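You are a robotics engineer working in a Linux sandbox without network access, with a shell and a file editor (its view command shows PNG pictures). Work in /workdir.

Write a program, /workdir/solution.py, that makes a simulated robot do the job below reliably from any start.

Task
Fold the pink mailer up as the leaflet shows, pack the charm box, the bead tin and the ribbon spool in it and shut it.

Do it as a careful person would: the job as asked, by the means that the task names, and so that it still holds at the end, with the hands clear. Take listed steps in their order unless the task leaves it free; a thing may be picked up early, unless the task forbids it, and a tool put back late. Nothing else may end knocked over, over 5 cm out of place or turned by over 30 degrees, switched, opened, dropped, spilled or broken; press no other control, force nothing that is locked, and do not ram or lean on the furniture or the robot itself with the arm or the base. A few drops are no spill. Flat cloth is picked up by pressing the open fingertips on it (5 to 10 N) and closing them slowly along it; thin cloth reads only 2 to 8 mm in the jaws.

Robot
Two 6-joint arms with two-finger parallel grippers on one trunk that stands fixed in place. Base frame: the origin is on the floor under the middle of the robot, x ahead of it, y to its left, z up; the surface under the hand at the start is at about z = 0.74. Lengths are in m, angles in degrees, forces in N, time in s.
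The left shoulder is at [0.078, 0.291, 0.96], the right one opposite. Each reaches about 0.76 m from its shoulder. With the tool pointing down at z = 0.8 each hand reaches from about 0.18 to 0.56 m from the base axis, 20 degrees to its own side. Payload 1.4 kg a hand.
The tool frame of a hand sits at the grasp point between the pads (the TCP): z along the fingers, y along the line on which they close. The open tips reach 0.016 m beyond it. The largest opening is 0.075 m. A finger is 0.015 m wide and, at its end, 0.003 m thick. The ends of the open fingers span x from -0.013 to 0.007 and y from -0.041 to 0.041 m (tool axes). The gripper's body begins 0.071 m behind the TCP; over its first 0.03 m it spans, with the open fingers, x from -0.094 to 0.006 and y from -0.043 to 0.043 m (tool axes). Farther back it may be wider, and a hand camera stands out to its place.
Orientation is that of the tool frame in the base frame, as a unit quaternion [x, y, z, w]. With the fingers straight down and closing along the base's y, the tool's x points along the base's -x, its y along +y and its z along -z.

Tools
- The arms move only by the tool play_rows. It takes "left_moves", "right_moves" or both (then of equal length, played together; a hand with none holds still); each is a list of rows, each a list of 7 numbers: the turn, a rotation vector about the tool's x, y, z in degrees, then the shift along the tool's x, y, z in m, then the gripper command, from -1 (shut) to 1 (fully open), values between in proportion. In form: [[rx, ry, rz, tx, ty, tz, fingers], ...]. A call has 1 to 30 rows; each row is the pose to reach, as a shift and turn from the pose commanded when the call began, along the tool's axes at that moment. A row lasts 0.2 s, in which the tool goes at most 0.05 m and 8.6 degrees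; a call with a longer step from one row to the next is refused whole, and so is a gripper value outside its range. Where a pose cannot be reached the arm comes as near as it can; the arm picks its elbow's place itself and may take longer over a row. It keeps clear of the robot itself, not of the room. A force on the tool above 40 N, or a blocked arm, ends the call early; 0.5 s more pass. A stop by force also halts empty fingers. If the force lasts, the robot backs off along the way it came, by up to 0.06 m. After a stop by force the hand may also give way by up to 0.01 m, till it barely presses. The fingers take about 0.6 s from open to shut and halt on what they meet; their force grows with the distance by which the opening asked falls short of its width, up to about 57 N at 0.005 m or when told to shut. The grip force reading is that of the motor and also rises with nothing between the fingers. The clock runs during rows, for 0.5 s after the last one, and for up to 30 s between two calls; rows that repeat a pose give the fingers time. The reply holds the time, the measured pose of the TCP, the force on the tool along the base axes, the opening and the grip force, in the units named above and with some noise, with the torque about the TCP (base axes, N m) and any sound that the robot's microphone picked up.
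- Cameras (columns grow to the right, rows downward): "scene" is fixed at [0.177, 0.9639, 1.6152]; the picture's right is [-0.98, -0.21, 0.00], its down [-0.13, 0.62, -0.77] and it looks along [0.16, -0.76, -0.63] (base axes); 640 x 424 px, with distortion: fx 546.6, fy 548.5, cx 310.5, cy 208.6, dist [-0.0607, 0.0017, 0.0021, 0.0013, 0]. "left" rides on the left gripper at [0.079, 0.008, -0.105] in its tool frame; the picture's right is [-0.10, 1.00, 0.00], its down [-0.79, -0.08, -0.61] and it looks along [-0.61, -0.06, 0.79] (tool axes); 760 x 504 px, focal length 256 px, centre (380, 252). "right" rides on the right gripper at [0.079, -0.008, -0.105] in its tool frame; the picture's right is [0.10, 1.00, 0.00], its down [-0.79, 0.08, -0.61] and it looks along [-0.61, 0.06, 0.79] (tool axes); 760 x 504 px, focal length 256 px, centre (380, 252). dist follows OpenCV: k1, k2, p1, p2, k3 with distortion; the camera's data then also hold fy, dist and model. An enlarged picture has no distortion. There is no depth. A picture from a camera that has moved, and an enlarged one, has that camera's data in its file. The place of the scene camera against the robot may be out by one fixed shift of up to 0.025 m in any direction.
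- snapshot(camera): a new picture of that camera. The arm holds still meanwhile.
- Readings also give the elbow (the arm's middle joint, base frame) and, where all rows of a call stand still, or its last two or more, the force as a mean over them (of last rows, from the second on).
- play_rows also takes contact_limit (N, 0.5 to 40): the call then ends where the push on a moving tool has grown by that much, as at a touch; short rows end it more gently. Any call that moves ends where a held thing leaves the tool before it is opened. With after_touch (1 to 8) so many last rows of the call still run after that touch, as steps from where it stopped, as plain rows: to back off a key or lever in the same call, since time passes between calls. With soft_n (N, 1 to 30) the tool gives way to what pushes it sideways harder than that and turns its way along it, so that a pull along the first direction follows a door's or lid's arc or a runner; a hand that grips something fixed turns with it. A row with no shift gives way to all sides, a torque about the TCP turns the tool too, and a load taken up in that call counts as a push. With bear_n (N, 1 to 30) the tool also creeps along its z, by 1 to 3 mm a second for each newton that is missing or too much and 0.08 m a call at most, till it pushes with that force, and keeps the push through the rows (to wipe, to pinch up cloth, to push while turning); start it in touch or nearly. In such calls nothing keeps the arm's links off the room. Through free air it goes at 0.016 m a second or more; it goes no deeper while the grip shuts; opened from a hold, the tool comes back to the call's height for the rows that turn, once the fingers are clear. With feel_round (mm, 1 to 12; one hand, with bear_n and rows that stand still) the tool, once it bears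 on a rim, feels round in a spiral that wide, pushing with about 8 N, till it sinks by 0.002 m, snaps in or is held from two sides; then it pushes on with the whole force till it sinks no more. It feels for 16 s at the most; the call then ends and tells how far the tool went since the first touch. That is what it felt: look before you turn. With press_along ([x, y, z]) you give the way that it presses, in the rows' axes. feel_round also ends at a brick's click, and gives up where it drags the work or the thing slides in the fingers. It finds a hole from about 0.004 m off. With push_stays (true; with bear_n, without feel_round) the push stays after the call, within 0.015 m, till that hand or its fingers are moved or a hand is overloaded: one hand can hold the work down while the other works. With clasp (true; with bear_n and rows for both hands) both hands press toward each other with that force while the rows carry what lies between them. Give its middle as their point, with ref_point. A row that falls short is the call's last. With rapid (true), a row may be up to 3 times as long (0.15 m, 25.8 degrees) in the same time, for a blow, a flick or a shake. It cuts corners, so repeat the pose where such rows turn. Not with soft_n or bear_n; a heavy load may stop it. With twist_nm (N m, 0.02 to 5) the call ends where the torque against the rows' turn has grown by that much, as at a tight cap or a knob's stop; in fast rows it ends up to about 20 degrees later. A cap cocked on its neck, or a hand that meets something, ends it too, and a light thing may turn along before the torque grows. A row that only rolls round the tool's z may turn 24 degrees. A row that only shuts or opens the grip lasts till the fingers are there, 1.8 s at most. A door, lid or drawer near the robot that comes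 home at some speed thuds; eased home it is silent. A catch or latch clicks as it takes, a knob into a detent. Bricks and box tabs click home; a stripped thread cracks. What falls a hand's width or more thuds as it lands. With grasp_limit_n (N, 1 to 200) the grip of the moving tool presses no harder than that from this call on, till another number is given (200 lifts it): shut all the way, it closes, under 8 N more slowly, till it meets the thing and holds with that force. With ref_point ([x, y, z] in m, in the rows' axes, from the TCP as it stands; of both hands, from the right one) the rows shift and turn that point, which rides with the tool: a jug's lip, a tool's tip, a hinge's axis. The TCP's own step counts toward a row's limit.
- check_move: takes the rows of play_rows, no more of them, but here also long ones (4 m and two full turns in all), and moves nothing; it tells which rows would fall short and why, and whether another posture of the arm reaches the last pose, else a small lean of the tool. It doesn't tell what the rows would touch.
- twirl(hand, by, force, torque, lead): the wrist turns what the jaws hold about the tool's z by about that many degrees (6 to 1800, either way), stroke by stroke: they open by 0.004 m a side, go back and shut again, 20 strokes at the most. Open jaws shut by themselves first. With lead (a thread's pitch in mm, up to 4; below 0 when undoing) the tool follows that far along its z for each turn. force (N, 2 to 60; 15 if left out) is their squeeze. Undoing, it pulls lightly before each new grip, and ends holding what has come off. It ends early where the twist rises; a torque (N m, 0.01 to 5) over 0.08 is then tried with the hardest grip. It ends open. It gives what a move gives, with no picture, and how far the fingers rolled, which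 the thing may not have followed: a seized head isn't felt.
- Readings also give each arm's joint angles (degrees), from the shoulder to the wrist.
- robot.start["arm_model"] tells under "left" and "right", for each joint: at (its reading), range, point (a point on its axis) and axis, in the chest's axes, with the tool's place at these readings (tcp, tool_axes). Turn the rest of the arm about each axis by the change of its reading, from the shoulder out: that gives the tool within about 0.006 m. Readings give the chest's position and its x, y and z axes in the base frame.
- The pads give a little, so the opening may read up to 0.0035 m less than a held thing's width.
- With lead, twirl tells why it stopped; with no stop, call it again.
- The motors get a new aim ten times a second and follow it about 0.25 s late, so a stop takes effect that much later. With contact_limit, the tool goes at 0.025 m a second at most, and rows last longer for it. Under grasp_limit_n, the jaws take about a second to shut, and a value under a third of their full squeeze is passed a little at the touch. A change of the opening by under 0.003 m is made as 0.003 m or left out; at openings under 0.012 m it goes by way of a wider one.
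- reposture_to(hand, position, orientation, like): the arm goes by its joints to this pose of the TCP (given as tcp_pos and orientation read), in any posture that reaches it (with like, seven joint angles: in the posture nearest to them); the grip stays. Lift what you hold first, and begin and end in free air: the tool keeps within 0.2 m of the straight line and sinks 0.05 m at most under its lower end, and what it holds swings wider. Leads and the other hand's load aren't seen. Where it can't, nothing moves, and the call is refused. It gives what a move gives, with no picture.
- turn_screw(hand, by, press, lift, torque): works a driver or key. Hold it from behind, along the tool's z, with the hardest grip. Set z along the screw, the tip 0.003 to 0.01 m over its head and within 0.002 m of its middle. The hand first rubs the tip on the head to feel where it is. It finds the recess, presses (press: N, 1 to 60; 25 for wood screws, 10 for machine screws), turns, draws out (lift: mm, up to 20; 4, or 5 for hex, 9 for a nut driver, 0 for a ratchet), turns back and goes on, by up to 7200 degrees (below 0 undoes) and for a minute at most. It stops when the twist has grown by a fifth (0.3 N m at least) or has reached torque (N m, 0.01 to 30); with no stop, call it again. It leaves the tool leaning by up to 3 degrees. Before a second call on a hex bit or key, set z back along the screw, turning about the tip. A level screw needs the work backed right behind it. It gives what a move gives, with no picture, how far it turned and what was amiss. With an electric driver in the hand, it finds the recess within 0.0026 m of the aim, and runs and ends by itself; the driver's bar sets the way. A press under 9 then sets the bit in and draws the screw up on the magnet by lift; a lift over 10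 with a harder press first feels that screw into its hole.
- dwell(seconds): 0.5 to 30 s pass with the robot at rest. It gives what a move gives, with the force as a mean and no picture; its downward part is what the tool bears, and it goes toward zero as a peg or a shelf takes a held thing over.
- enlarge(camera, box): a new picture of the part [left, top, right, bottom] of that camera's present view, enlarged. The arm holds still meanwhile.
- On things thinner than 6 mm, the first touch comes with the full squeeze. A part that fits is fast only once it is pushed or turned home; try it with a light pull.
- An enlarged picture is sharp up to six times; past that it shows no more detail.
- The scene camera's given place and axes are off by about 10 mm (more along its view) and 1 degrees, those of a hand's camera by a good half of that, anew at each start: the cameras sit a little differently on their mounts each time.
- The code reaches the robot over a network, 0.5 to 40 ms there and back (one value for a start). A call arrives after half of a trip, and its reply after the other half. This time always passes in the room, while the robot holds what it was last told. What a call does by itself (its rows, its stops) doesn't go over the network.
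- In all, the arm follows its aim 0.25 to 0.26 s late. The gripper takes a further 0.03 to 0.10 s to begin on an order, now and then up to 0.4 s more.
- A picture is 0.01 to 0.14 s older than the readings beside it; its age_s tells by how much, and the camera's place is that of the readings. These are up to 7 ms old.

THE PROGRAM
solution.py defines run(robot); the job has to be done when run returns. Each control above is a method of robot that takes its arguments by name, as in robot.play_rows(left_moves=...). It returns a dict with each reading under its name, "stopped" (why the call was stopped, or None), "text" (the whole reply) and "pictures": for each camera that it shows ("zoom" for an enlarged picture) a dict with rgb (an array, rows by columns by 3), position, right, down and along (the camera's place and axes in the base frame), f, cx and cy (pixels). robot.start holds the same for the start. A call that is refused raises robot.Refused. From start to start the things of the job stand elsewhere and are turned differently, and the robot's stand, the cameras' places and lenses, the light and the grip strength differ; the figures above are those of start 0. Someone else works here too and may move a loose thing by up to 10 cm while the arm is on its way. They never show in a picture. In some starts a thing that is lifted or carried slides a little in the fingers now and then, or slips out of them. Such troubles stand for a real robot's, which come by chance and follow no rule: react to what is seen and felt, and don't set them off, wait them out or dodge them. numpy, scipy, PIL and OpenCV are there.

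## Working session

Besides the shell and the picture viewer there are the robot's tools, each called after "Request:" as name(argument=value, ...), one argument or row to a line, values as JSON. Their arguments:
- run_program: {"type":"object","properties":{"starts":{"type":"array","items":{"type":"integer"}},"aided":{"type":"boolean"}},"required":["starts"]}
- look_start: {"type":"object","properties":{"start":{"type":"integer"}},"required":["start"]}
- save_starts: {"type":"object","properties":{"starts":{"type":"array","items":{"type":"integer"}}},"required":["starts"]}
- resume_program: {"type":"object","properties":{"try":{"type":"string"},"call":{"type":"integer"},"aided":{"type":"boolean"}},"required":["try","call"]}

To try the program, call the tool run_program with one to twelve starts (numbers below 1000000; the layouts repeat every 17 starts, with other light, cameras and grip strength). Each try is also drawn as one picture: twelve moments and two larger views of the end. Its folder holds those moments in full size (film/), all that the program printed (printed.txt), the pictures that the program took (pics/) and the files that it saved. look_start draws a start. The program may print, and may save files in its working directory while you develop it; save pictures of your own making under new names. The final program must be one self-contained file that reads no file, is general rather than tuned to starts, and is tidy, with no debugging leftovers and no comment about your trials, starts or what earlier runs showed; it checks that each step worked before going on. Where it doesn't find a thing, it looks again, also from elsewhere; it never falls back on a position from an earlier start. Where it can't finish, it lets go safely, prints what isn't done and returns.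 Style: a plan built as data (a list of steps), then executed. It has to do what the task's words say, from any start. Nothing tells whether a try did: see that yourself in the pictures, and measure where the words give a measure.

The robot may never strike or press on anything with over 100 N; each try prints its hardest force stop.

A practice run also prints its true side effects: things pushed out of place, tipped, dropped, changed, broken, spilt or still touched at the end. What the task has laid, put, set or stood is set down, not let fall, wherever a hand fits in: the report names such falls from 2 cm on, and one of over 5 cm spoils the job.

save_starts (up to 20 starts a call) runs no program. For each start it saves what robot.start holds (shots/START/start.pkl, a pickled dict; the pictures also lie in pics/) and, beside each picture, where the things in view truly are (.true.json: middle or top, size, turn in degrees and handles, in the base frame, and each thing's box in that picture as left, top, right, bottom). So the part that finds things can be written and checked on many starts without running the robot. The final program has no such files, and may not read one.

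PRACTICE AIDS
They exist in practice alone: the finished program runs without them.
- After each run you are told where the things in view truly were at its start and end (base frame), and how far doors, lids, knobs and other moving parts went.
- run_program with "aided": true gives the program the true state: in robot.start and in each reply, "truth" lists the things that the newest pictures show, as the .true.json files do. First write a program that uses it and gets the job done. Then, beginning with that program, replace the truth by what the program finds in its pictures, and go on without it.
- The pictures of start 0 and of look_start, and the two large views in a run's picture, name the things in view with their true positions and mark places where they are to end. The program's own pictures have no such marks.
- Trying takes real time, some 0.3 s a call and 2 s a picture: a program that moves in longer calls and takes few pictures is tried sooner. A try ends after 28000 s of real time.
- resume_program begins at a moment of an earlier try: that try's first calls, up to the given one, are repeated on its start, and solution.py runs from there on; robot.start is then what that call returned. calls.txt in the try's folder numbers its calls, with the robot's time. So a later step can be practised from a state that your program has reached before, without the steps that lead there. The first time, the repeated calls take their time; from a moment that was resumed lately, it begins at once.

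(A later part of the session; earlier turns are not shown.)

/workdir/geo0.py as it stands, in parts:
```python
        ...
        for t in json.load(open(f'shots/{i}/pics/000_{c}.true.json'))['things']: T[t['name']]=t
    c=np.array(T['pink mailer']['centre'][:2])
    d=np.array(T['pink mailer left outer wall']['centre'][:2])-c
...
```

View /tmp/a.png

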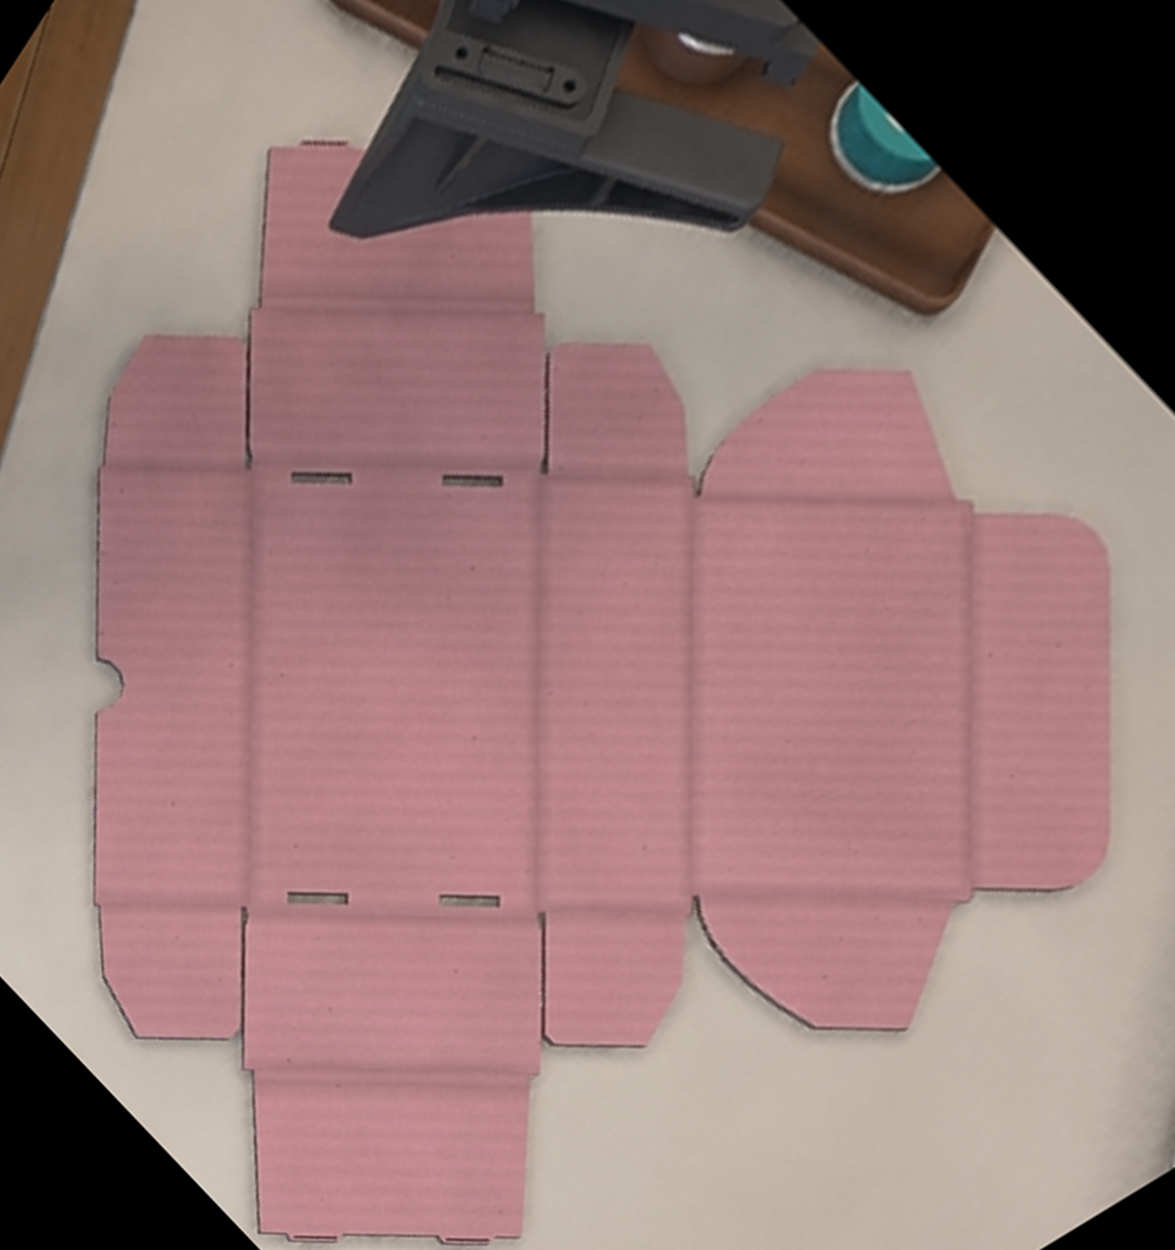

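```bash
mkdir -p /workdir/dev; cd /workdir; cat > dev/kin.py <<'EOF'
import numpy as np
from scipy.spatial.transform import Rotation as Rot
def unit(v):
    v=np.asarray(v,float); return v/np.linalg.norm(v)
def pose(R=None,p=(0,0,0)):
    T=np.eye(4)
    if R is not None: T[:3,:3]=R
    T[:3,3]=p; return T
def inv(T):
    return pose(T[:3,:3].T,-T[:3,:3].T@T[:3,3])
def rot(axis,deg):
    a=unit(axis); t=np.radians(deg); K=np.array([[0,-a[2],a[1]],[a[2],0,-a[0]],[-a[1],a[0],0]])
    return np.eye(3)+np.sin(t)*K+(1-np.cos(t))*K@K
def about(point,axis,deg):
    R=rot(axis,deg); point=np.asarray(point,float); return pose(R,point-R@point)
def app(T,p):
    return np.asarray(p,float)@T[:3,:3].T+T[:3,3]
def rotvec(R): return Rot.from_matrix(R).as_rotvec()
def frame(z,x):
    z=unit(z); x=np.asarray(x,float); x=unit(x-z*(x@z)); return np.column_stack([x,np.cross(z,x),z])
J=[0,1,3,4,5,6]
class Kin:
    def __init__(s,start,side):
        m=start['arm_model'][side]
        C=pose(np.array(start['chest axes']).T,start['chest position'])
        C=pose(None,(0,0,C[2,3]))
        s.at=np.array(m['at'])[J]; s.lim=np.array(m['range'])[J]
        s.pt=app(C,np.array(m['point'])[J]); s.ax=np.array([unit(a) for a in np.array(m['axis'])[J]])
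        A=np.array(m['tool_axes']); s.M=pose(frame(A[2],A[0]),app(C,m['tcp']))
    def chain(s,q):
        T=np.eye(4); P=[];A=[]
        for i in range(6):
            P.append(app(T,s.pt[i])); A.append(T[:3,:3]@s.ax[i])
            T=T@about(s.pt[i],s.ax[i],q[i]-s.at[i])
        return T@s.M,np.array(P),np.array(A)
    def fk(s,q): return s.chain(q)[0]
    def jac(s,q):
        T,P,A=s.chain(q)
        return T,np.vstack([np.cross(A,T[:3,3]-P).T,A.T])
    def ik(s,T,q0=None,clip=False):
        q=np.array(s.at if q0 is None else q0,float)
        for it in range(60):
            F,Jm=s.jac(q)
            e=np.r_[T[:3,3]-F[:3,3],0.2*rotvec(T[:3,:3]@F[:3,:3].T)]
            if np.linalg.norm(e)<1e-5: break
            Jm[3:]*=0.2
            d=np.linalg.solve(Jm.T@Jm+1e-5*np.eye(6),Jm.T@e)
            d*=min(1,0.4/np.abs(d).max()); q+=np.degrees(d)
            if clip: q=np.clip(q,s.lim[:,0],s.lim[:,1])
            q[2]=np.clip(q[2],-20,178)
        return q,np.linalg.norm(e)
    def margin(s,q): return np.minimum(q-s.lim[:,0],s.lim[:,1]-q)
EOF
cat > dev/bot.py <<'EOF'
import numpy as np, pickle, os
from kin import *
SIDES=('left','right')
def lerp(A,B,t):
    return pose(A[:3,:3]@Rot.from_rotvec(t*rotvec(A[:3,:3].T@B[:3,:3])).as_matrix(),A[:3,3]+t*(B[:3,3]-A[:3,3]))
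def gap(A,B):
    return np.linalg.norm(A[:3,3]-B[:3,3]),np.degrees(np.linalg.norm(rotvec(A[:3,:3].T@B[:3,:3])))
class Bot:
    def __init__(s,robot):
        s.robot=robot; s.n=0; s.last=dict(robot.start); s.truth=robot.start.get('truth')
        s.kin={k:Kin(robot.start,k) for k in SIDES}
        s.cmd={k:s.read(k) for k in SIDES}; s.grip={k:1.0 for k in SIDES}; s.mem={}
    def __getstate__(s):
        d=dict(s.__dict__); d.pop('robot'); d['last']={k:v for k,v in d['last'].items() if k!='pictures'}; return d
    def save(s,name):
        pickle.dump(s,open(f'state_{name}.pkl','wb')); print(f'== saved {name} at call {s.n}')
    @staticmethod
    def load(robot,path):
        s=pickle.load(open(path,'rb')); s.robot=robot; return s
    def call(s,name,**kw):
        r=getattr(s.robot,name)(**kw); s.n+=1
        if 'clock' in r: s.last=r
        if 'truth' in r: s.truth=r['truth']
        return r
    def read(s,k): return pose(Rot.from_quat(s.last[k+'_orientation']).as_matrix(),s.last[k+'_tcp_pos'])
    def q(s,k): return np.array(s.last[k+'_joint angles'])[J]
    def force(s,k): return np.array(s.last.get(k+'_mean force',s.last[k+'_contact_force']))
    def dense(s,k,path,step,turn):
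        out=[];A=s.cmd[k]
        for B in path:
            d,a=gap(A,B); n=max(1,int(np.ceil(max(d/step,a/turn))))
            out+=[lerp(A,B,(i+1)/n) for i in range(n)]; A=B
        return out
    def go(s,step=0.03,turn=7.5,hold=0,grip=None,left=None,right=None,**kw):
        P={k:s.dense(k,[p] if isinstance(p,np.ndarray) else p,step,turn) for k,p in (('left',left),('right',right)) if p is not None}
        n=max(len(p) for p in P.values())+hold
        for k in P:
            P[k]+= [P[k][-1]]*(n-len(P[k]))
            if grip is not None: s.grip[k]=grip
        for i in range(0,n,30):
            rows={}
            for k in P:
                I=inv(s.cmd[k]); rows[k+'_moves']=[[*map(float,np.degrees(rotvec((I@T)[:3,:3]))),*map(float,(I@T)[:3,3]),float(s.grip[k])] for T in P[k][i:i+30]]
            r=s.call('play_rows',**rows,**kw)
            for l in r['text'].split('\n'):
                if not l.startswith(('clock','left_','right_','chest','left joints','right joints')): print('   !',s.n,l[:260])
            if r['stopped']:
                for k in P:
                    seq=[s.cmd[k]]+P[k][i:i+30]; M=s.read(k)
                    c=[lerp(a,b,t) for a,b in zip(seq,seq[1:]) for t in np.linspace(0,1,31)]
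                    s.cmd[k]=min(c,key=lambda T:np.dot(gap(T,M),(1,0.002)))
                return r
            for k in P: s.cmd[k]=P[k][i:i+30][-1]
        return r
    def mv(s,k,path,**kw): return s.go(**{k:path},**kw)
    def fingers(s,k,g,n=4,**kw): return s.mv(k,s.cmd[k],grip=g,hold=n-1,**kw)
    def shift(s,k,d,**kw): return s.mv(k,pose(None,d)@s.cmd[k],**kw)
    def snap(s,cam,box=None):
        r=s.call('snapshot',camera=cam) if box is None else s.call('enlarge',camera=cam,box=[int(x) for x in box])
        return r['pictures'][cam if box is None else 'zoom']
    def rep(s,k,tag=''):
        M=s.read(k);C=s.cmd[k]
        print(f'{s.n:3d} {tag:10s}{k[0]} p',np.round(M[:3,3]*1000,1),'err',np.round((M[:3,3]-C[:3,3])*1000,1),np.round(np.degrees(rotvec(M[:3,:3]@C[:3,:3].T)),1),'F',np.round(s.force(k),1),'w',s.last[k+'_gripper_width'],'q',np.round(s.q(k)).astype(int))
    def ang(s,tag=''):
        sh=lambda n:''.join(w[0] for w in n.split()[2:]).upper()
        T={t['name']:t for t in s.truth}; m=T.get('pink mailer',{})
        print(f'{s.n:3d} {tag:10s}',m.get('centre'),m.get('yaw'),'tilt',m.get('tilt'),' '.join(f"{sh(n)}={t['now']:.0f}" for n,t in sorted(T.items()) if 'now' in t))
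EOF
cat > solution.py <<'EOF'
import sys; sys.path.insert(0,'/workdir/dev')
from bot import *
def run(robot):
    b=Bot(robot); b.ang()
    shots=[]
    for k in SIDES: print(k,gap(b.kin[k].fk(b.q(k)),b.read(k)))
    def P(p,yaw=0,tilt=0,side=0): return pose(rot((0,0,1),yaw)@rot((0,1,0),-tilt)@rot((1,0,0),side)@frame((0,0,-1),(-1,0,0)),p)
    b.mv('left',P((0.3,0.3,0.98))); b.rep('left')
    for k,L in (('right',[((0.40,-0.13,1.0),0,-25,0),((0.35,-0.13,0.92),0,-20,0),((0.45,-0.13,0.92),0,-10,0),((0.45,-0.13,0.85),0,0,0),((0.35,-0.2,0.85),60,0,0),((0.35,-0.33,0.80),90,20,0),((0.35,-0.13,0.80),-40,0,0),((0.35,-0.0,0.80),0,0,20),((0.55,-0.13,0.82),0,0,0),((0.30,-0.13,0.82),0,0,0),((0.3,-0.4,0.95),0,0,0)]),
                ('left',[((0.40,-0.05,0.95),0,-10,0),((0.35,-0.13,0.92),-30,0,0),((0.35,-0.13,0.82),-50,15,0),((0.35,-0.05,0.80),-90,15,0),((0.45,-0.05,0.80),-40,15,0),((0.35,0.08,0.80),-90,10,0),((0.35,0.08,0.90),0,0,0)])):
        for a in L:
            T=P(*a); q,e=b.kin[k].ik(T,b.q(k))
            if e>1e-3 or b.kin[k].margin(q).min()<1: print('skip',a,q,e); continue
            b.mv(k,T); b.rep(k)
            b.call('dwell',seconds=0.5); b.rep(k)
            p=b.snap(k); shots.append((k,b.q(k),b.read(k),p))
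    pickle.dump(shots,open('shots.pkl','wb'))
EOF
```

```text
(no output)
```

Request:
run_program(
  starts=[3],
  aided=true,
)

```text
start 3: the program ran to its end; ended at 42 s after 37 calls; force stops 0; side effects: none; picture: runs/004_start3/film.png
truly, at the start (base frame, m): pink mailer middle [0.344, -0.135, 0.741], turned -83.0 degrees; charm box middle [0.335, 0.172, 0.752], turned -99.0 degrees; pink mailer inside top [0.348, -0.134, 0.743], turned -83.0 degrees; bead tin middle [0.422, 0.152, 0.752], turned -113.0 degrees; ribbon spool middle [0.51, 0.132, 0.752], turned -88.0 degrees; pink mailer front wall middle [0.255, -0.146, 0.741], turned to 0.0 degrees (shut 90.0, open 0.0); order tray middle [0.422, 0.152, 0.744], turned -103.0 degrees; pink mailer left outer wall middle [0.329, -0.01, 0.741], turned to -0.0 degrees (shut 90.0, open 0.0); pink mailer left front ear middle [0.242, -0.03, 0.741], turned to -0.0 degrees (shut 90.0, open 0.0); pink mailer back wall middle [0.434, -0.123, 0.741], turned to -0.0 degrees (shut 90.0, open 0.0); pink mailer left inner wall middle [0.321, 0.058, 0.741], turned to 0.0 degrees (shut 90.0, open 0.0); pink mailer right outer wall middle [0.36, -0.259, 0.741], turned to -0.0 degrees (shut 90.0, open 0.0); pink mailer right front ear middle [0.27, -0.261, 0.741], turned to -0.0 degrees (shut 90.0, open 0.0); pink mailer left wall top middle [0.325, 0.024, 0.741], turned to 0.0 degrees (shut 90.0, open 0.0); pink mailer left back ear middle [0.419, -0.008, 0.741], turned to 0.0 degrees (shut 90.0, open 0.0); pink mailer right back ear middle [0.447, -0.239, 0.741], turned to 0.0 degrees (shut 90.0, open 0.0)
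truly, at the end (base frame, m): pink mailer middle [0.344, -0.135, 0.741], turned -83.0 degrees; charm box middle [0.335, 0.172, 0.752], turned -99.0 degrees; pink mailer inside top [0.348, -0.134, 0.743], turned -83.0 degrees; bead tin middle [0.422, 0.152, 0.752], turned -113.0 degrees; ribbon spool middle [0.51, 0.132, 0.752], turned -88.0 degrees; pink mailer left inner wall middle [0.321, 0.058, 0.741], turned to 0.0 degrees (shut 90.0, open 0.0); pink mailer left wall top middle [0.325, 0.024, 0.741], turned to 0.0 degrees (shut 90.0, open 0.0); pink mailer left outer wall middle [0.329, -0.01, 0.741], turned to -0.0 degrees (shut 90.0, open 0.0); order tray middle [0.422, 0.152, 0.744], turned -103.0 degrees; pink mailer left back ear middle [0.419, -0.008, 0.741], turned to 0.0 degrees (shut 90.0, open 0.0); pink mailer left front ear middle [0.242, -0.03, 0.741], turned to -0.0 degrees (shut 90.0, open 0.0); pink mailer right inner wall middle [0.368, -0.327, 0.741], turned to 0.0 degrees (shut 90.0, open 0.0); pink mailer left lid wing middle [0.51, -0.008, 0.741], turned to 0.0 degrees (shut 90.0, open 0.0); pink mailer right wall top middle [0.364, -0.293, 0.741], turned to 0.0 degrees (shut 90.0, open 0.0); pink mailer right front ear middle [0.27, -0.261, 0.741], turned to -0.0 degrees (shut 90.0, open 0.0); pink mailer right outer wall middle [0.36, -0.259, 0.741], turned to -0.0 degrees (shut 90.0, open 0.0)
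truly, parts that move: pink mailer front wall turns from 90 (shut) to 0 (open) degrees: 0 at the start, 0 to 0 on the way, 0 at the end; pink mailer left outer wall turns from 90 (shut) to 0 (open) degrees: -0 at the start, -0 to -0 on the way, -0 at the end; pink mailer left front ear turns from 90 (shut) to 0 (open) degrees: -0 at the start, -0 to -0 on the way, -0 at the end; pink mailer back wall turns from 90 (shut) to 0 (open) degrees: -0 at the start, -0 to -0 on the way, -0 at the end; pink mailer left inner wall turns from 90 (shut) to 0 (open) degrees: 0 at the start, 0 to 0 on the way, 0 at the end; pink mailer right outer wall turns from 90 (shut) to 0 (open) degrees: -0 at the start, -0 to -0 on the way, -0 at the end; pink mailer right front ear turns from 90 (shut) to 0 (open) degrees: -0 at the start, -0 to -0 on the way, -0 at the end; pink mailer left wall top turns from 90 (shut) to 0 (open) degrees: 0 at the start, 0 to 0 on the way, 0 at the end
0.5  0.1] w 0.075 q [ 24  29 111  40  90  64]
 14           r p [350.6  -5.1 802.4] err [ 0.6 -5.1  2.4] [-0.5  0.  -0.9] F [-0.6 -1.   0.2] w 0.075 q [36 38 98 32 74 38]
 15           r p [350.6  -4.7 802.4] err [ 0.6 -4.7  2.4] [-0.5 -0.1 -0.6] F [-0.5 -0.9  0.3] w 0.075 q [36 38 98 32 74 38]
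skip ((0.55, -0.13, 0.82), 0, 0, 0) [17.65493724 82.91435164  6.62675278 90.20277686 89.99285057 17.66681765] 0.03699136268011779
 17           r p [ 301.  -126.9  818.2] err [ 1.   3.1 -1.8] [ 0.3  0.2 -0.1] F [0.5 0.3 0.1] w 0.075 q [ 31  24 115  42  90  31]
 18           r p [ 300.9 -127.   818.2] err [ 0.9  3.  -1.8] [ 0.3  0.3 -0.1] F [ 1.   0.9 -0.1] w 0.075 q [ 31  24 115  42  90  31]
 20           r p [ 298.  -398.5  950.5] err [-2.   1.5  0.5] [-0.2 -0.1 -0.1] F [-1.4  0.2  0.7] w 0.075 q [-19   6 105  69  90 -19]
 21           r p [ 298.1 -398.8  950.6] err [-1.9  1.2  0.6] [-0.3 -0.2 -0.1] F [-0.8  0.5 -0.4] w 0.075 q [-19   6 105  69  90 -19]
skip ((0.4, -0.05, 0.95), 0, -10, 0) [ 40.31798626  61.84414726  25.16559828 100.28345138  83.51096803
  39.97981935] 0.05944236034504058
skip ((0.35, -0.13, 0.92), -30, 0, 0) [ 54.01750927  78.04272499  -3.79960791 105.16020714  89.98473459
  24.0693042 ] 0.0571876066496816
 23           l p [ 351.  -130.   825.6] err [1.  0.  5.6] [-0.9 -0.   0.6] F [-1.5  2.8 -0.6] w 0.075 q [56 59 52 54 91  6]
 24           l p [ 350.6 -130.4  825.7] err [ 0.6 -0.4  5.7] [-1.1  0.1  0.6] F [-1.6  2.4 -0. ] w 0.075 q [56 59 52 54 91  6]
 26           l p [348.2 -49.5 796.5] err [-1.8  0.5 -3.5] [1.  0.5 0.4] F [ 1.7 -1.5  0.2] w 0.075 q [ 50  46  81  42  81 -38]
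 27           l p [348.3 -49.3 796.4] err [-1.7  0.7 -3.6] [1.  0.5 0.4] F [ 0.8 -1.2 -0.3] w 0.075 q [ 50  46  81  42  81 -38]
 29           l p [447.9 -52.5 803.8] err [-2.1 -2.5  3.8] [-0.7 -0.3 -0.8] F [-2.   1.4  0. ] w 0.075 q [42 62 51 52 90  1]
 30           l p [448.8 -52.6 804.4] err [-1.2 -2.6  4.4] [-0.7 -0.3 -0.8] F [-2.   1.5 -0. ] w 0.075 q [42 62 51 52 90  1]
 32           l p [349.8  78.4 796.5] err [-0.2 -1.6 -3.5] [0.5 0.5 0.5] F [ 1.5 -1.8 -1. ] w 0.075 q [ 39  32 106  36  82 -50]
 33           l p [349.6  79.  795.8] err [-0.4 -1.  -4.2] [0.6 0.5 0.1] F [ 0.3 -0.7 -0.7] w 0.075 q [ 39  32 106  36  82 -50]
 35           l p [346.2  79.7 893.5] err [-3.8 -0.3 -6.5] [ 0.2  1.  -0.6] F [ 0.4 -0.3 -0.8] w 0.075 q [34 31 85 65 90 33]
 36           l p [346.3  79.7 893.5] err [-3.7 -0.3 -6.5] [ 0.2  1.  -0.3] F [-0.  -0.2 -0.2] w 0.075 q [34 31 85 65 90 33]
```

```bash
cd /workdir; cat > mont.py <<'EOF'
import sys,glob
from PIL import Image, ImageDraw
def mont(files,cols,w,out='/tmp/a.png'):
    ims=[Image.open(f).convert('RGB') for f in files]
    h=int(w*ims[0].size[1]/ims[0].size[0]); rows=-(-len(ims)//cols)
    W=Image.new('RGB',(w*cols,h*rows))
    for j,(im,f) in enumerate(zip(ims,files)):
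        im=im.resize((w,h),Image.LANCZOS); ImageDraw.Draw(im).text((3,3),f.split('/')[-1][:-4],fill=(255,255,0)); W.paste(im,((j%cols)*w,(j//cols)*h))
    W.save(out)
if __name__=='__main__':
    cols,w=int(sys.argv[1]),int(sys.argv[2])
    mont(sys.argv[3:],cols,w)
EOF
head -24 runs/004_start3/printed.txt | cut -c1-200; python3 mont.py 4 420 $(ls runs/004_start3/pics/0*_{right,left}.png | grep -v 000_)
```

```text
  0            [0.344, -0.135, 0.741] -83.0 tilt 0 BW=-0 FW=0 LBE=0 LFE=-0 LIW=0 LOW=-0 LWT=0 RBE=0 RFE=-0 ROW=-0
left (np.float64(0.00020134108285403934), np.float64(0.07982916712183662))
right (np.float64(0.0005003045491741906), np.float64(0.08678982979233477))
  1           l p [302.9 300.  979.9] err [ 2.9  0.  -0.1] [ 0.3 -0.3  0.1] F [ 0.7 -0.5  0. ] w 0.075 q [  0   3 102  75  90   0]
skip ((0.4, -0.13, 1.0), 0, -25, 0) [ 2.06731314e+01  7.06399069e+01 -7.32472209e-02  1.32861648e+02
  8.13846795e+01  1.89142940e+01] 0.03143181963707512
skip ((0.35, -0.13, 0.92), 0, -20, 0) [23.64441963 41.87094701 67.59233481 88.97926151 82.1120944  22.36021408] 1.8677855016764036e-06
skip ((0.45, -0.13, 0.92), 0, -10, 0) [ 20.17960888  77.65680692  -4.88100259 116.23923106  86.53806741
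  19.94615919] 0.003898823453775766
  2           r p [ 448.9 -128.9  853.5] err [-1.1  1.1  3.5] [-0.1 -0.7  0.2] F [-1.9 -0.6 -0.2] w 0.075 q [22 47 66 66 90 22]
  3           r p [ 449.3 -129.   853.4] err [-0.7  1.   3.4] [-0.1 -0.8  0.2] F [-1.5 -0.4 -0. ] w 0.075 q [22 47 66 65 90 22]
  5           r p [ 351.4 -200.5  848.7] err [ 1.4 -0.5 -1.3] [-0.4  0.7 -0.5] F [ 0.5  0.4 -0.8] w 0.075 q [ 24  23 108  50  90 -36]
  6           r p [ 351.3 -200.5  848.7] err [ 1.3 -0.5 -1.3] [-0.4  0.7 -0.5] F [ 1.1  0.6 -0. ] w 0.075 q [ 24  23 108  50  90 -36]
  8           r p [ 355.2 -331.4  803.8] err [ 5.2 -1.4  3.8] [-0.5 -1.3 -0.4] F [-0.2  0.1  0.3] w 0.075 q [ -9  18 125  38  70 -99]
  9           r p [ 355.1 -332.1  803.8] err [ 5.1 -2.1  3.8] [-0.5 -1.3 -0.5] F [-0.2  0.2  0.5] w 0.075 q [ -9  18 125  38  70 -99]
 11           r p [ 349.1 -131.3  802.2] err [-0.9 -1.3  2.2] [ 0.2 -0.4  0. ] F [-1.3 -0.7 -0.1] w 0.075 q [ 24  29 111  40  90  64]
 12           r p [ 349.6 -130.3  802.2] err [-0.4 -0.3  2.2] [ 0.2 -0.4 -0.1] F [-0.9 -0.5  0.1] w 0.075 q [ 24  29 111  40  90  64]
 14           r p [350.6  -5.1 802.4] err [ 0.6 -5.1  2.4] [-0.5  0.  -0.9] F [-0.6 -1.   0.2] w 0.075 q [36 38 98 32 74 38]
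 15           r p [350.6  -4.7 802.4] err [ 0.6 -4.7  2.4] [-0.5 -0.1 -0.6] F [-0.5 -0.9  0.3] w 0.075 q [36 38 98 32 74 38]
skip ((0.55, -0.13, 0.82), 0, 0, 0) [17.65493724 82.91435164  6.62675278 90.20277686 89.99285057 17.66681765] 0.03699136268011779
 17           r p [ 301.  -126.9  818.2] err [ 1.   3.1 -1.8] [ 0.3  0.2 -0.1] F [0.5 0.3 0.1] w 0.075 q [ 31  24 115  42  90  31]
 18           r p [ 300.9 -127.   818.2] err [ 0.9  3.  -1.8] [ 0.3  0.3 -0.1] F [ 1.   0.9 -0.1] w 0.075 q [ 31  24 115  42  90  31]
 20           r p [ 298.  -398.5  950.5] err [-2.   1.5  0.5] [-0.2 -0.1 -0.1] F [-1.4  0.2  0.7] w 0.075 q [-19   6 105  69  90 -19]
 21           r p [ 298.1 -398.8  950.6] err [-1.9  1.2  0.6] [-0.3 -0.2 -0.1] F [-0.8  0.5 -0.4] w 0.075 q [-19   6 105  69  90 -19]
```

View /tmp/a.png

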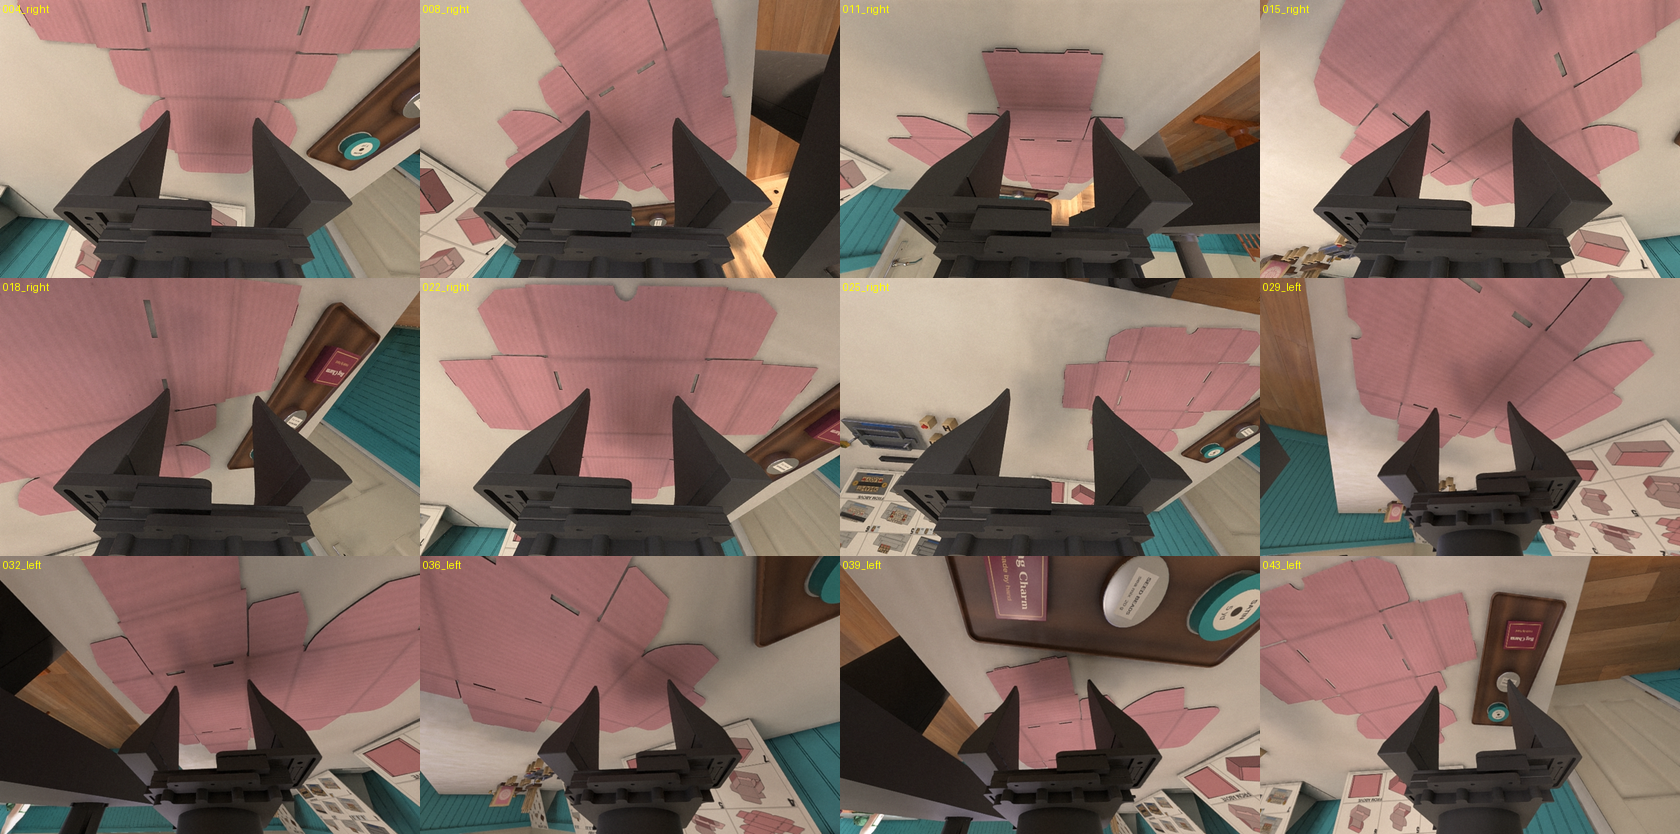

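```bash
cd /workdir; cat > dev/vis0.py <<'EOF'
import numpy as np, cv2
from kin import *
from scipy.ndimage import map_coordinates
HALF=np.array([(-110.5,0),(-112,5.5),(-115.5,9.5),(-121,11),(-121,90),(-119.3,90),(-118,119),(-104,143),(-65.5,143),(-61.5,139),(-60,139),(-60,156.3),(-56.5,156.3),(-53.5,222.3),(53.5,222.3),(56.5,156.3),(60,156.3),(60,139),(61.5,139),(65.5,143),(104,143),(118,119),(119.3,90),(122,90),(122.5,82),(128,97),(138,110),(153,123),(171,135),(209,135),(228,82.3),(236,82.3),(236,77),(272,77),(282,74.5),(289.5,67),(292,57),(292,0)],float)
def full(H): return np.vstack([H,(H*[1,-1])[-2:0:-1]])
def campose(p): 
    R=np.column_stack([p['right'],p['down'],p['along']]); u,_,vt=np.linalg.svd(R); return pose(u@vt,p['position'])
def proj(p,C,X):
    Y=app(inv(C),X); z=np.maximum(Y[...,2],1e-3); x=Y[...,0]/z; y=Y[...,1]/z
    if p.get('dist') is not None:
        k1,k2,p1,p2,k3=p['dist']; r=x*x+y*y; g=1+k1*r+k2*r*r+k3*r**3
        x,y=x*g+2*p1*x*y+p2*(r+2*x*x),y*g+p1*(r+2*y*y)+2*p2*x*y
    return np.stack([p['cx']+p['f']*x,p['cy']+p.get('fy',p['f'])*y],-1),Y[...,2]
def pinkness(rgb):
    f=cv2.GaussianBlur(rgb.astype('f4'),(0,0),0.7); r,g,b=f[...,0],f[...,1],f[...,2]
    return (r+b-2*g)
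def samples(P,sp=4.0):
    I=[];Tt=[]
    for i in range(len(P)):
        L=np.linalg.norm(P[(i+1)%len(P)]-P[i])
        if L<5: continue
        n=max(1,int((L-3)/sp)); 
        for t in (np.arange(n)+.5)/n: I.append(i);Tt.append((1.5+t*(L-3))/L)
    return np.array(I),np.array(Tt)
def pts(P,I,Tt):
    A=P[I];B=P[(I+1)%len(P)]; X=A+(B-A)*Tt[:,None]; d=B-A; d/=np.linalg.norm(d,axis=1)[:,None]
    N=np.c_[-d[:,1],d[:,0]]
    z=np.zeros((len(X),1)); return np.c_[X/1000,z],np.c_[N,z],np.c_[d,z]
def search(p,C,X,N,D,K,lum,reach):
    a,z=proj(p,C,X); t=proj(p,C,X+D*1e-4)[0]-a; t/=np.linalg.norm(t,axis=1)[:,None]+1e-12
    n=np.c_[-t[:,1],t[:,0]]; n*=np.sign(((proj(p,C,X+N*1e-4)[0]-a)*n).sum(1))[:,None]
    s=np.arange(-reach-3,reach+3.01,0.5); S=a[:,None]+n[:,None]*s[None,:,None]
    v=map_coordinates(K,[S[...,1],S[...,0]],order=1,cval=np.nan); l=map_coordinates(lum,[S[...,1],S[...,0]],order=1,cval=0)
    g=v[:,:-6]-v[:,6:]; g=np.nan_to_num(g,nan=-1); g[:,:3]=-1; g[:,-3:]=-1
    j=g.argmax(1); i=np.arange(len(a)); jj=np.clip(j,1,g.shape[1]-2)
    y0,y1,y2=g[i,jj-1],g[i,jj],g[i,jj+1]; off=s[3:-3][jj]+0.5*np.clip(0.5*(y0-y2)/np.minimum(y0-2*y1+y2,-1e-6),-1,1)
    ok=(z>0.02)&(y1>0.4*np.nanpercentile(K,90))&(l[i,np.minimum(j+14,l.shape[1]-1)]>90)
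    return ok,a+n*off[:,None],n
EOF
cat > ba0.py <<'EOF'
import sys; sys.path.insert(0,'dev')
from vis0 import *; import pickle
from scipy.optimize import least_squares
S=pickle.load(open('runs/004_start3/shots.pkl','rb'))
M=pose(rot((0,0,1),6.9),(0.344,-0.135,0.743))
H=HALF.copy(); Cs=[inv(M)@campose(s[3]) for s in S]; C0=list(Cs)
def d6(x): return pose(Rot.from_rotvec(x[:3]).as_matrix(),x[3:])
Ks=[pinkness(s[3]['rgb']) for s in S]; Ls=[s[3]['rgb'].mean(2) for s in S]
for reach in (40,30,20,12,6,4):
    P=full(H); I,Tt=samples(P); X,N,D=pts(P,I,Tt)
    for k,s in enumerate(S):
        ok,e,n=search(s[3],Cs[k],X,N,D,Ks[k],Ls[k],reach)
        r=least_squares(lambda x:np.r_[((proj(s[3],Cs[k]@d6(x),X[ok])[0]-e[ok])*n[ok]).sum(1),x*30],np.zeros(6),loss='cauchy',f_scale=reach/5)
        Cs[k]=Cs[k]@d6(r.x)
for it in range(3):
    P=full(H); I,Tt=samples(P,2.5); X,N,D=pts(P,I,Tt)
    O=[search(s[3],Cs[k],X,N,D,Ks[k],Ls[k],4) for k,s in enumerate(S)]
    def f(x):
        Hh=H+x[:H.size].reshape(-1,2); X=pts(full(Hh),I,Tt)[0]
        return np.concatenate([((proj(s[3],Cs[k]@d6(x[H.size+6*k:][:6]*1e-3),X[O[k][0]])[0]-O[k][1][O[k][0]])*O[k][2][O[k][0]]).sum(1) for k,s in enumerate(S)]+[(Hh-HALF).ravel()*0.3,[Hh[0,1]*50,Hh[-1,1]*50,(Hh[3,0]+Hh[4,0]+242.4)*10,(Hh[13,1]-222.3)*10]])
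    r=least_squares(f,np.zeros(H.size+6*len(S)),loss='soft_l1',f_scale=0.5,max_nfev=15)
    H=H+r.x[:H.size].reshape(-1,2); Cs=[Cs[k]@d6(r.x[H.size+6*k:][:6]*1e-3) for k in range(len(S))]
    print(np.median(np.abs(r.fun)))
print([tuple(map(float,x)) for x in np.round(H,1)])
out=[]
for k,s in enumerate(S):
    Ct=M@Cs[k]; Cr=campose(s[3]); Tt_=Ct@inv(Cr)@s[2]
    print(s[0],s[3]['f'],O[k][0].sum(),'tip err',np.round(1000*(app(Tt_,(0,0,.016))-app(s[2],(0,0,.016))),1),'rot(tool)',np.round(np.degrees(rotvec(s[2][:3,:3].T@Tt_[:3,:3])),1),np.round(s[1]),np.round((inv(s[2])@Cr)[:3,3]*1000,1))
    im=s[3]['rgb'][...,::-1].copy(); a,z=proj(s[3],Cs[k],X)
    for q,o in zip(a,O[k][0]): cv2.circle(im,tuple(np.clip(q,-9,2000).astype(int)),1,(0,255,0) if o else (255,0,0),-1)
    cv2.imwrite(f'/tmp/o{k:02d}.png',im); out.append((s[0],s[1],s[2],Cr,Ct))
pickle.dump(out,open('/tmp/cal3.pkl','wb'))
EOF
time python3 ba0.py; python3 mont.py 3 500 /tmp/o0[0256].png /tmp/o07.png /tmp/o11.png
```

```text
0.13736766701922432
0.13201960858143527
0.1359740670674389
[(-110.2, -0.0), (-111.9, 5.4), (-115.7, 9.2), (-121.2, 10.8), (-121.2, 90.0), (-119.2, 90.0), (-117.3, 118.5), (-103.5, 143.4), (-65.8, 143.4), (-61.8, 138.7), (-60.4, 139.0), (-60.5, 156.3), (-56.5, 156.3), (-53.4, 222.3), (52.2, 222.4), (55.3, 156.3), (59.2, 156.3), (59.2, 139.0), (61.1, 139.4), (65.1, 143.4), (102.4, 143.5), (116.3, 118.6), (118.2, 89.9), (120.0, 89.7), (121.2, 75.5), (126.6, 96.8), (137.0, 110.4), (152.6, 123.5), (170.8, 134.7), (208.8, 134.7), (227.0, 82.6), (234.3, 81.2), (234.2, 76.9), (271.6, 76.6), (280.2, 73.3), (287.7, 65.6), (290.3, 56.8), (290.5, -0.0)]
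right 256.1 286 tip err [ 15.5  -3.2 -11.3] rot(tool) [ 1.5  0.8 -2.1] [22. 47. 66. 65. 90. 22.] [  80.6   -7.8 -104.4]
right 256.1 323 tip err [  9.7  10.4 -11.3] rot(tool) [ 0.1  2.  -1.8] [ 24.  23. 108.  50.  90. -36.] [  80.1   -7.4 -104.4]
right 256.1 387 tip err [-0.1 23.7 -5.2] rot(tool) [-1.6  0.9 -1.8] [ -9.  18. 125.  38.  70. -99.] [  79.9   -7.2 -104.2]
right 256.1 314 tip err [ 12.9 -16.1 -11.2] rot(tool) [ 1.6 -0.4 -1.8] [ 24.  29. 111.  40.  90.  64.] [  79.8   -8.6 -104.3]
right 256.1 227 tip err [ 19.  -6. -14.] rot(tool) [ 2.1  0.4 -1.5] [36. 38. 98. 32. 74. 38.] [  80.2   -8.4 -104.2]
right 256.1 374 tip err [ 18.3  -5.  -11.4] rot(tool) [ 1.7  0.6 -2.1] [ 31.  24. 115.  42.  90.  31.] [  80.5   -7.9 -103.8]
right 256.1 384 tip err [ 16.1   4.7 -12.7] rot(tool) [ 0.1  1.6 -2.2] [-19.   6. 105.  69.  90. -19.] [  80.5   -7.7 -104. ]
left 256.1 365 tip err [-3.9 10.8 -1.8] rot(tool) [-1.5  1.3  0.7] [56. 59. 52. 54. 91.  6.] [  79.2    7.7 -104.7]
left 256.1 311 tip err [-0.7 11.5 -0.2] rot(tool) [-0.   2.3  0.7] [ 50.  46.  81.  42.  81. -38.] [  79.     7.8 -104.8]
left 256.1 303 tip err [-9.   5.8 -0. ] rot(tool) [-1.1  1.4  1. ] [42. 62. 51. 52. 90.  1.] [  79.5    7.7 -104.8]
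left 256.1 246 tip err [-0.9  8.8  3. ] rot(tool) [0.3 2.1 0.7] [ 39.  32. 106.  36.  82. -50.] [  79.     8.1 -104.8]
left 256.1 412 tip err [-6.6 -1.9  3.2] rot(tool) [-1.6 -0.   0.9] [34. 31. 85. 65. 90. 33.] [  78.9    8.  -104.7]
real	0m7.637s
user	0m12.966s
sys	0m0.275s
```

View /tmp/a.png

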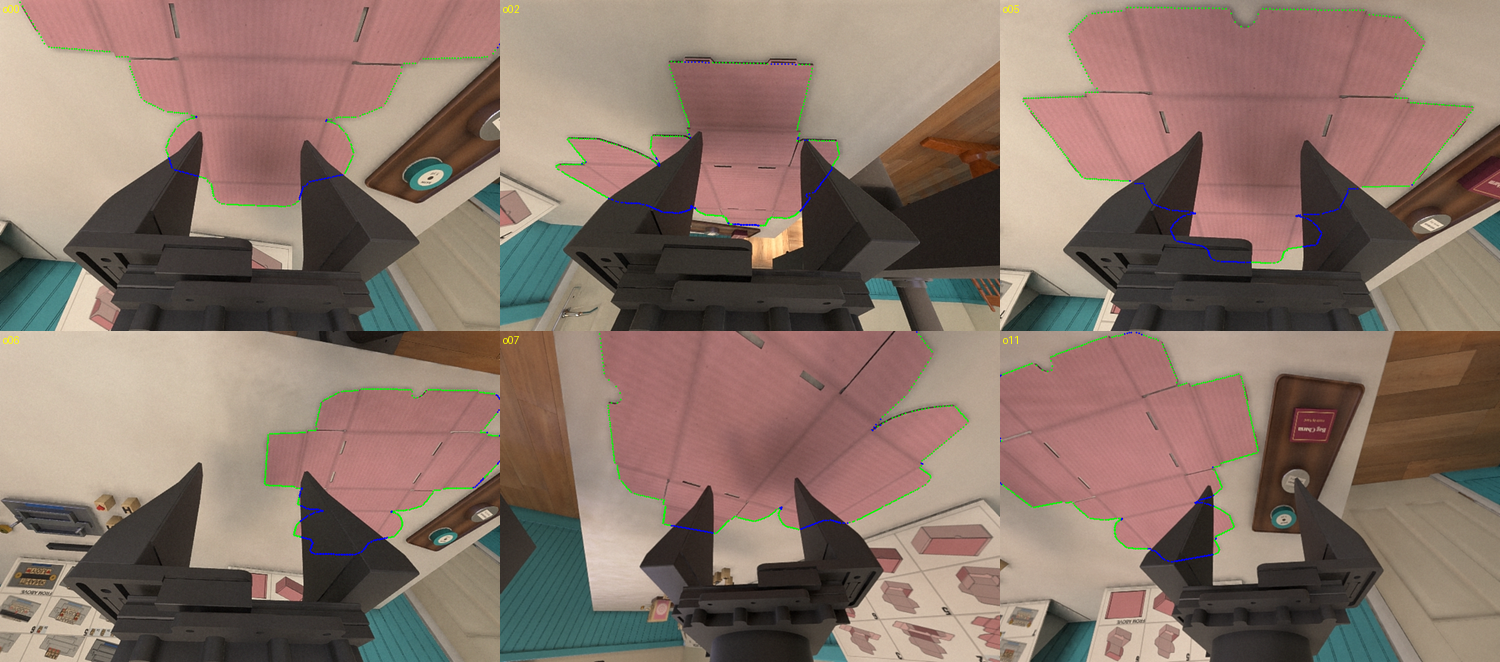

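```bash
cd /workdir; cat > cal0.py <<'EOF'
import sys; sys.path.insert(0,'dev')
from vis0 import *; import pickle
from scipy.optimize import least_squares
np.set_printoptions(suppress=True,linewidth=150)
S=pickle.load(open('/tmp/cal3.pkl','rb')); st=pickle.load(open('shots/3/start.pkl','rb'))
def d6(x): return pose(Rot.from_rotvec(x[:3]).as_matrix(),x[3:])
for side in ('right','left'):
  K=Kin(st,side); D=[s for s in S if s[0]==side]
  X0=inv(D[0][2])@D[0][3]
  for mode in ('cam','cam+off'):
    def f(x):
        o=[]
        for _,q,T,Cr,Ct in D:
            F=K.fk(q+(x[6:12] if mode!='cam' else 0))@X0@d6(x[:6]*1e-3)
            o+=[*(1000*(F[:3,3]-Ct[:3,3])),*(5*np.degrees(rotvec(F[:3,:3]@Ct[:3,:3].T)))]
        return np.r_[o,x[6:]*0.1,x[:6]*.001]
    r=least_squares(f,np.zeros(12)); print(side,mode,np.round(r.x,1)); print(np.round(r.fun[:-12].reshape(-1,6)/[1,1,1,5,5,5],1))
EOF
python3 cal0.py; python3 mont.py 4 380 shots/{1,2,3,4,5,6}/pics/000_{left,right}.png
```

```text
right cam [ 16.7  10.2 -35.5  -5.9   9.1  20.3   0.    0.    0.    0.    0.    0. ]
[[ 2.7 -0.9 -0.2  0.7 -0.1 -0.2]
 [-0.7  1.2 -2.2  0.6 -1.1  0.1]
 [-1.1 -3.7 -0.1  0.1 -2.3 -0.6]
 [ 0.2  0.3  1.1  1.4  0.5  0. ]
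 [ 0.1  3.8  1.3  1.3  0.2  0.5]
 [ 0.2  0.4 -0.1  0.9  0.3 -0.2]
 [-0.1 -6.1  0.3 -0.7 -0.7 -0.2]]
right cam+off [  0.8  15.7 -22.7  -6.1   9.   22.7   0.4   0.3  -0.5   1.6   1.1  -0. ]
[[ 1.2 -0.7  0.  -0.  -0.  -0.1]
 [-1.1  2.5 -0.3  0.2 -0.   0.2]
 [-2.3 -0.9 -0.1  0.1  0.1 -0.2]
 [-1.3 -1.  -0.8 -0.1  0.2  0.1]
 [-1.   4.2 -0.2  0.5  0.   0.2]
 [-0.3 -0.5 -0.1  0.1  0.1 -0.1]
 [-0.2 -5.6  2.5 -0.5  0.1 -0.1]]
left cam [26.  -0.7 16.5 -1.2 -1.7 -7.7  0.   0.   0.   0.   0.   0. ]
[[-1.4 -2.7  2.1 -0.3  0.6 -0.2]
 [-0.9  0.  -0.9 -0.9 -0.8  0.1]
 [ 2.1  0.8  0.1 -0.3  0.3  0.2]
 [-1.7  2.2 -2.6 -0.7 -1.1 -0. ]
 [ 0.2  3.4  1.6 -0.8  1.4  0. ]]
left cam+off [  0.1 -15.8   2.4  -3.   -6.4  -4.2   0.2   1.   -2.5   2.8   1.8  -0. ]
[[-2.4 -2.6  0.9 -0.2 -0.  -0.1]
 [-0.3 -0.3  0.1 -0.1 -0.   0.1]
 [ 1.   0.7 -1.  -0.  -0.1  0.2]
 [ 0.8  1.5 -0.7  0.2  0.1 -0.1]
 [ 0.7  1.7  0.8  0.1  0.1 -0.1]]
```

View /tmp/a.png

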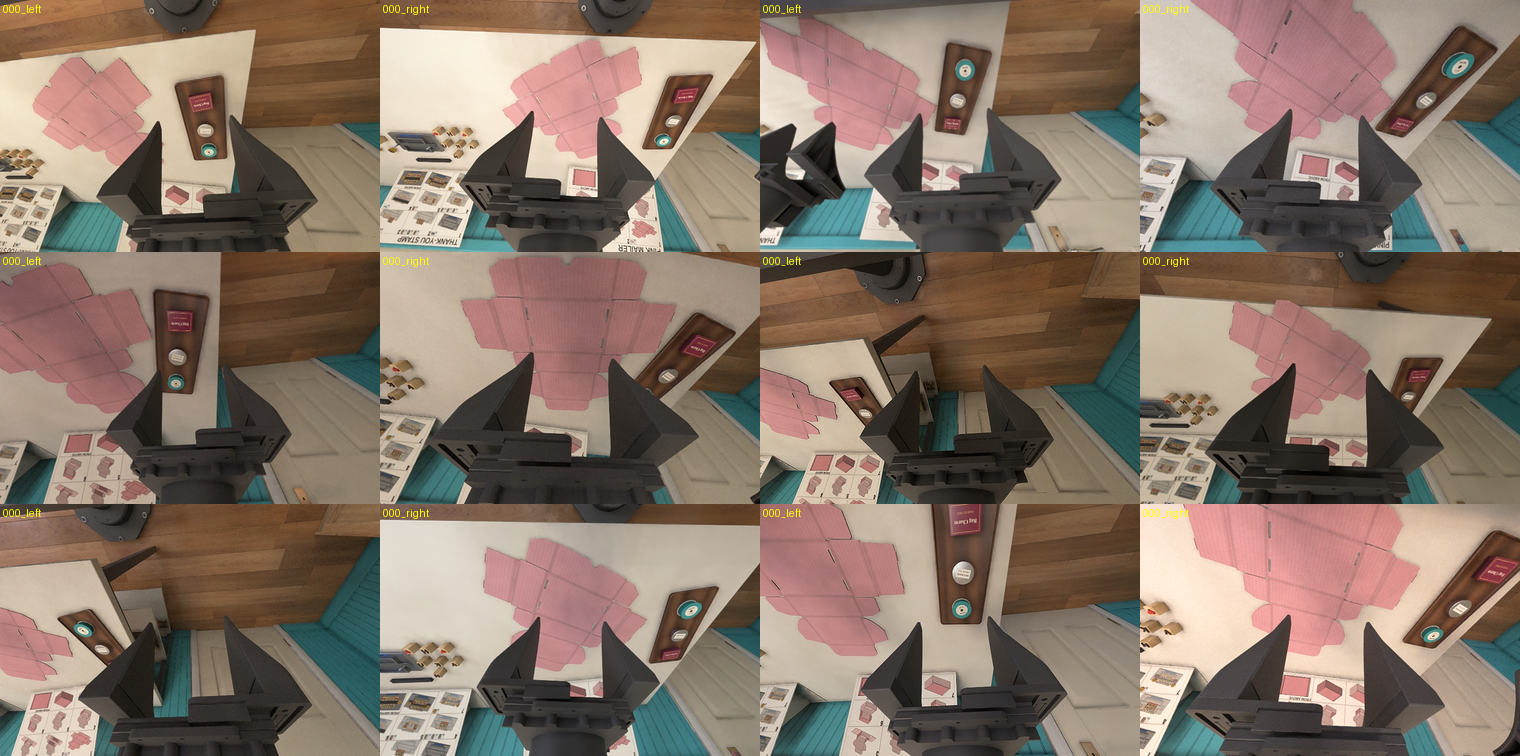

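```bash
cd /workdir; cat >> dev/bot.py <<'EOF'
import sys as _sys
def quiet():
    _sys.stdout=open('log.txt','w',buffering=1)
def P(p,yaw=0,tilt=0,side=0): return pose(rot((0,0,1),yaw)@rot((0,1,0),-tilt)@rot((1,0,0),side)@frame((0,0,-1),(-1,0,0)),p)
np.set_printoptions(suppress=True,linewidth=170)
EOF
cat > solution.py <<'EOF'
import sys; sys.path.insert(0,'/workdir/dev')
from bot import *
from vis0 import *
def run(robot):
    quiet()
    b=Bot(robot)
    shots=[]
    b.mv('left',P((0.3,0.3,0.98)))
    sc=robot.start['pictures']['scene']
    for k in ('right','left'):
        T=P((0.40,-0.15,0.86),0,25) if k=='right' else P((0.36,-0.05,0.86),-50,25)
        b.mv(k,T)
        for g in (1,0,-1):
            b.fingers(k,g); p=b.snap(k); z=b.snap(k,(280,170,480,300)); shots.append((k,b.last[k+'_gripper_width'],b.read(k),p,z))
        if k=='right':
            for yaw in (0,-55,35,80):
                b.mv(k,P((0.40,-0.25,0.80),yaw,0),grip=0.0)
                c=proj(sc,campose(sc),app(b.read(k),(-0.02,0,-0.04)))[0]
                z=b.snap('scene',(c[0]-90,c[1]-60,c[0]+90,c[1]+60)); shots.append(('scene',b.last[k+'_gripper_width'],b.read(k),z))
            b.mv(k,P((0.3,-0.4,0.95)))
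    pickle.dump(shots,open('shots.pkl','wb'))
EOF
```

```text
(no output)
```

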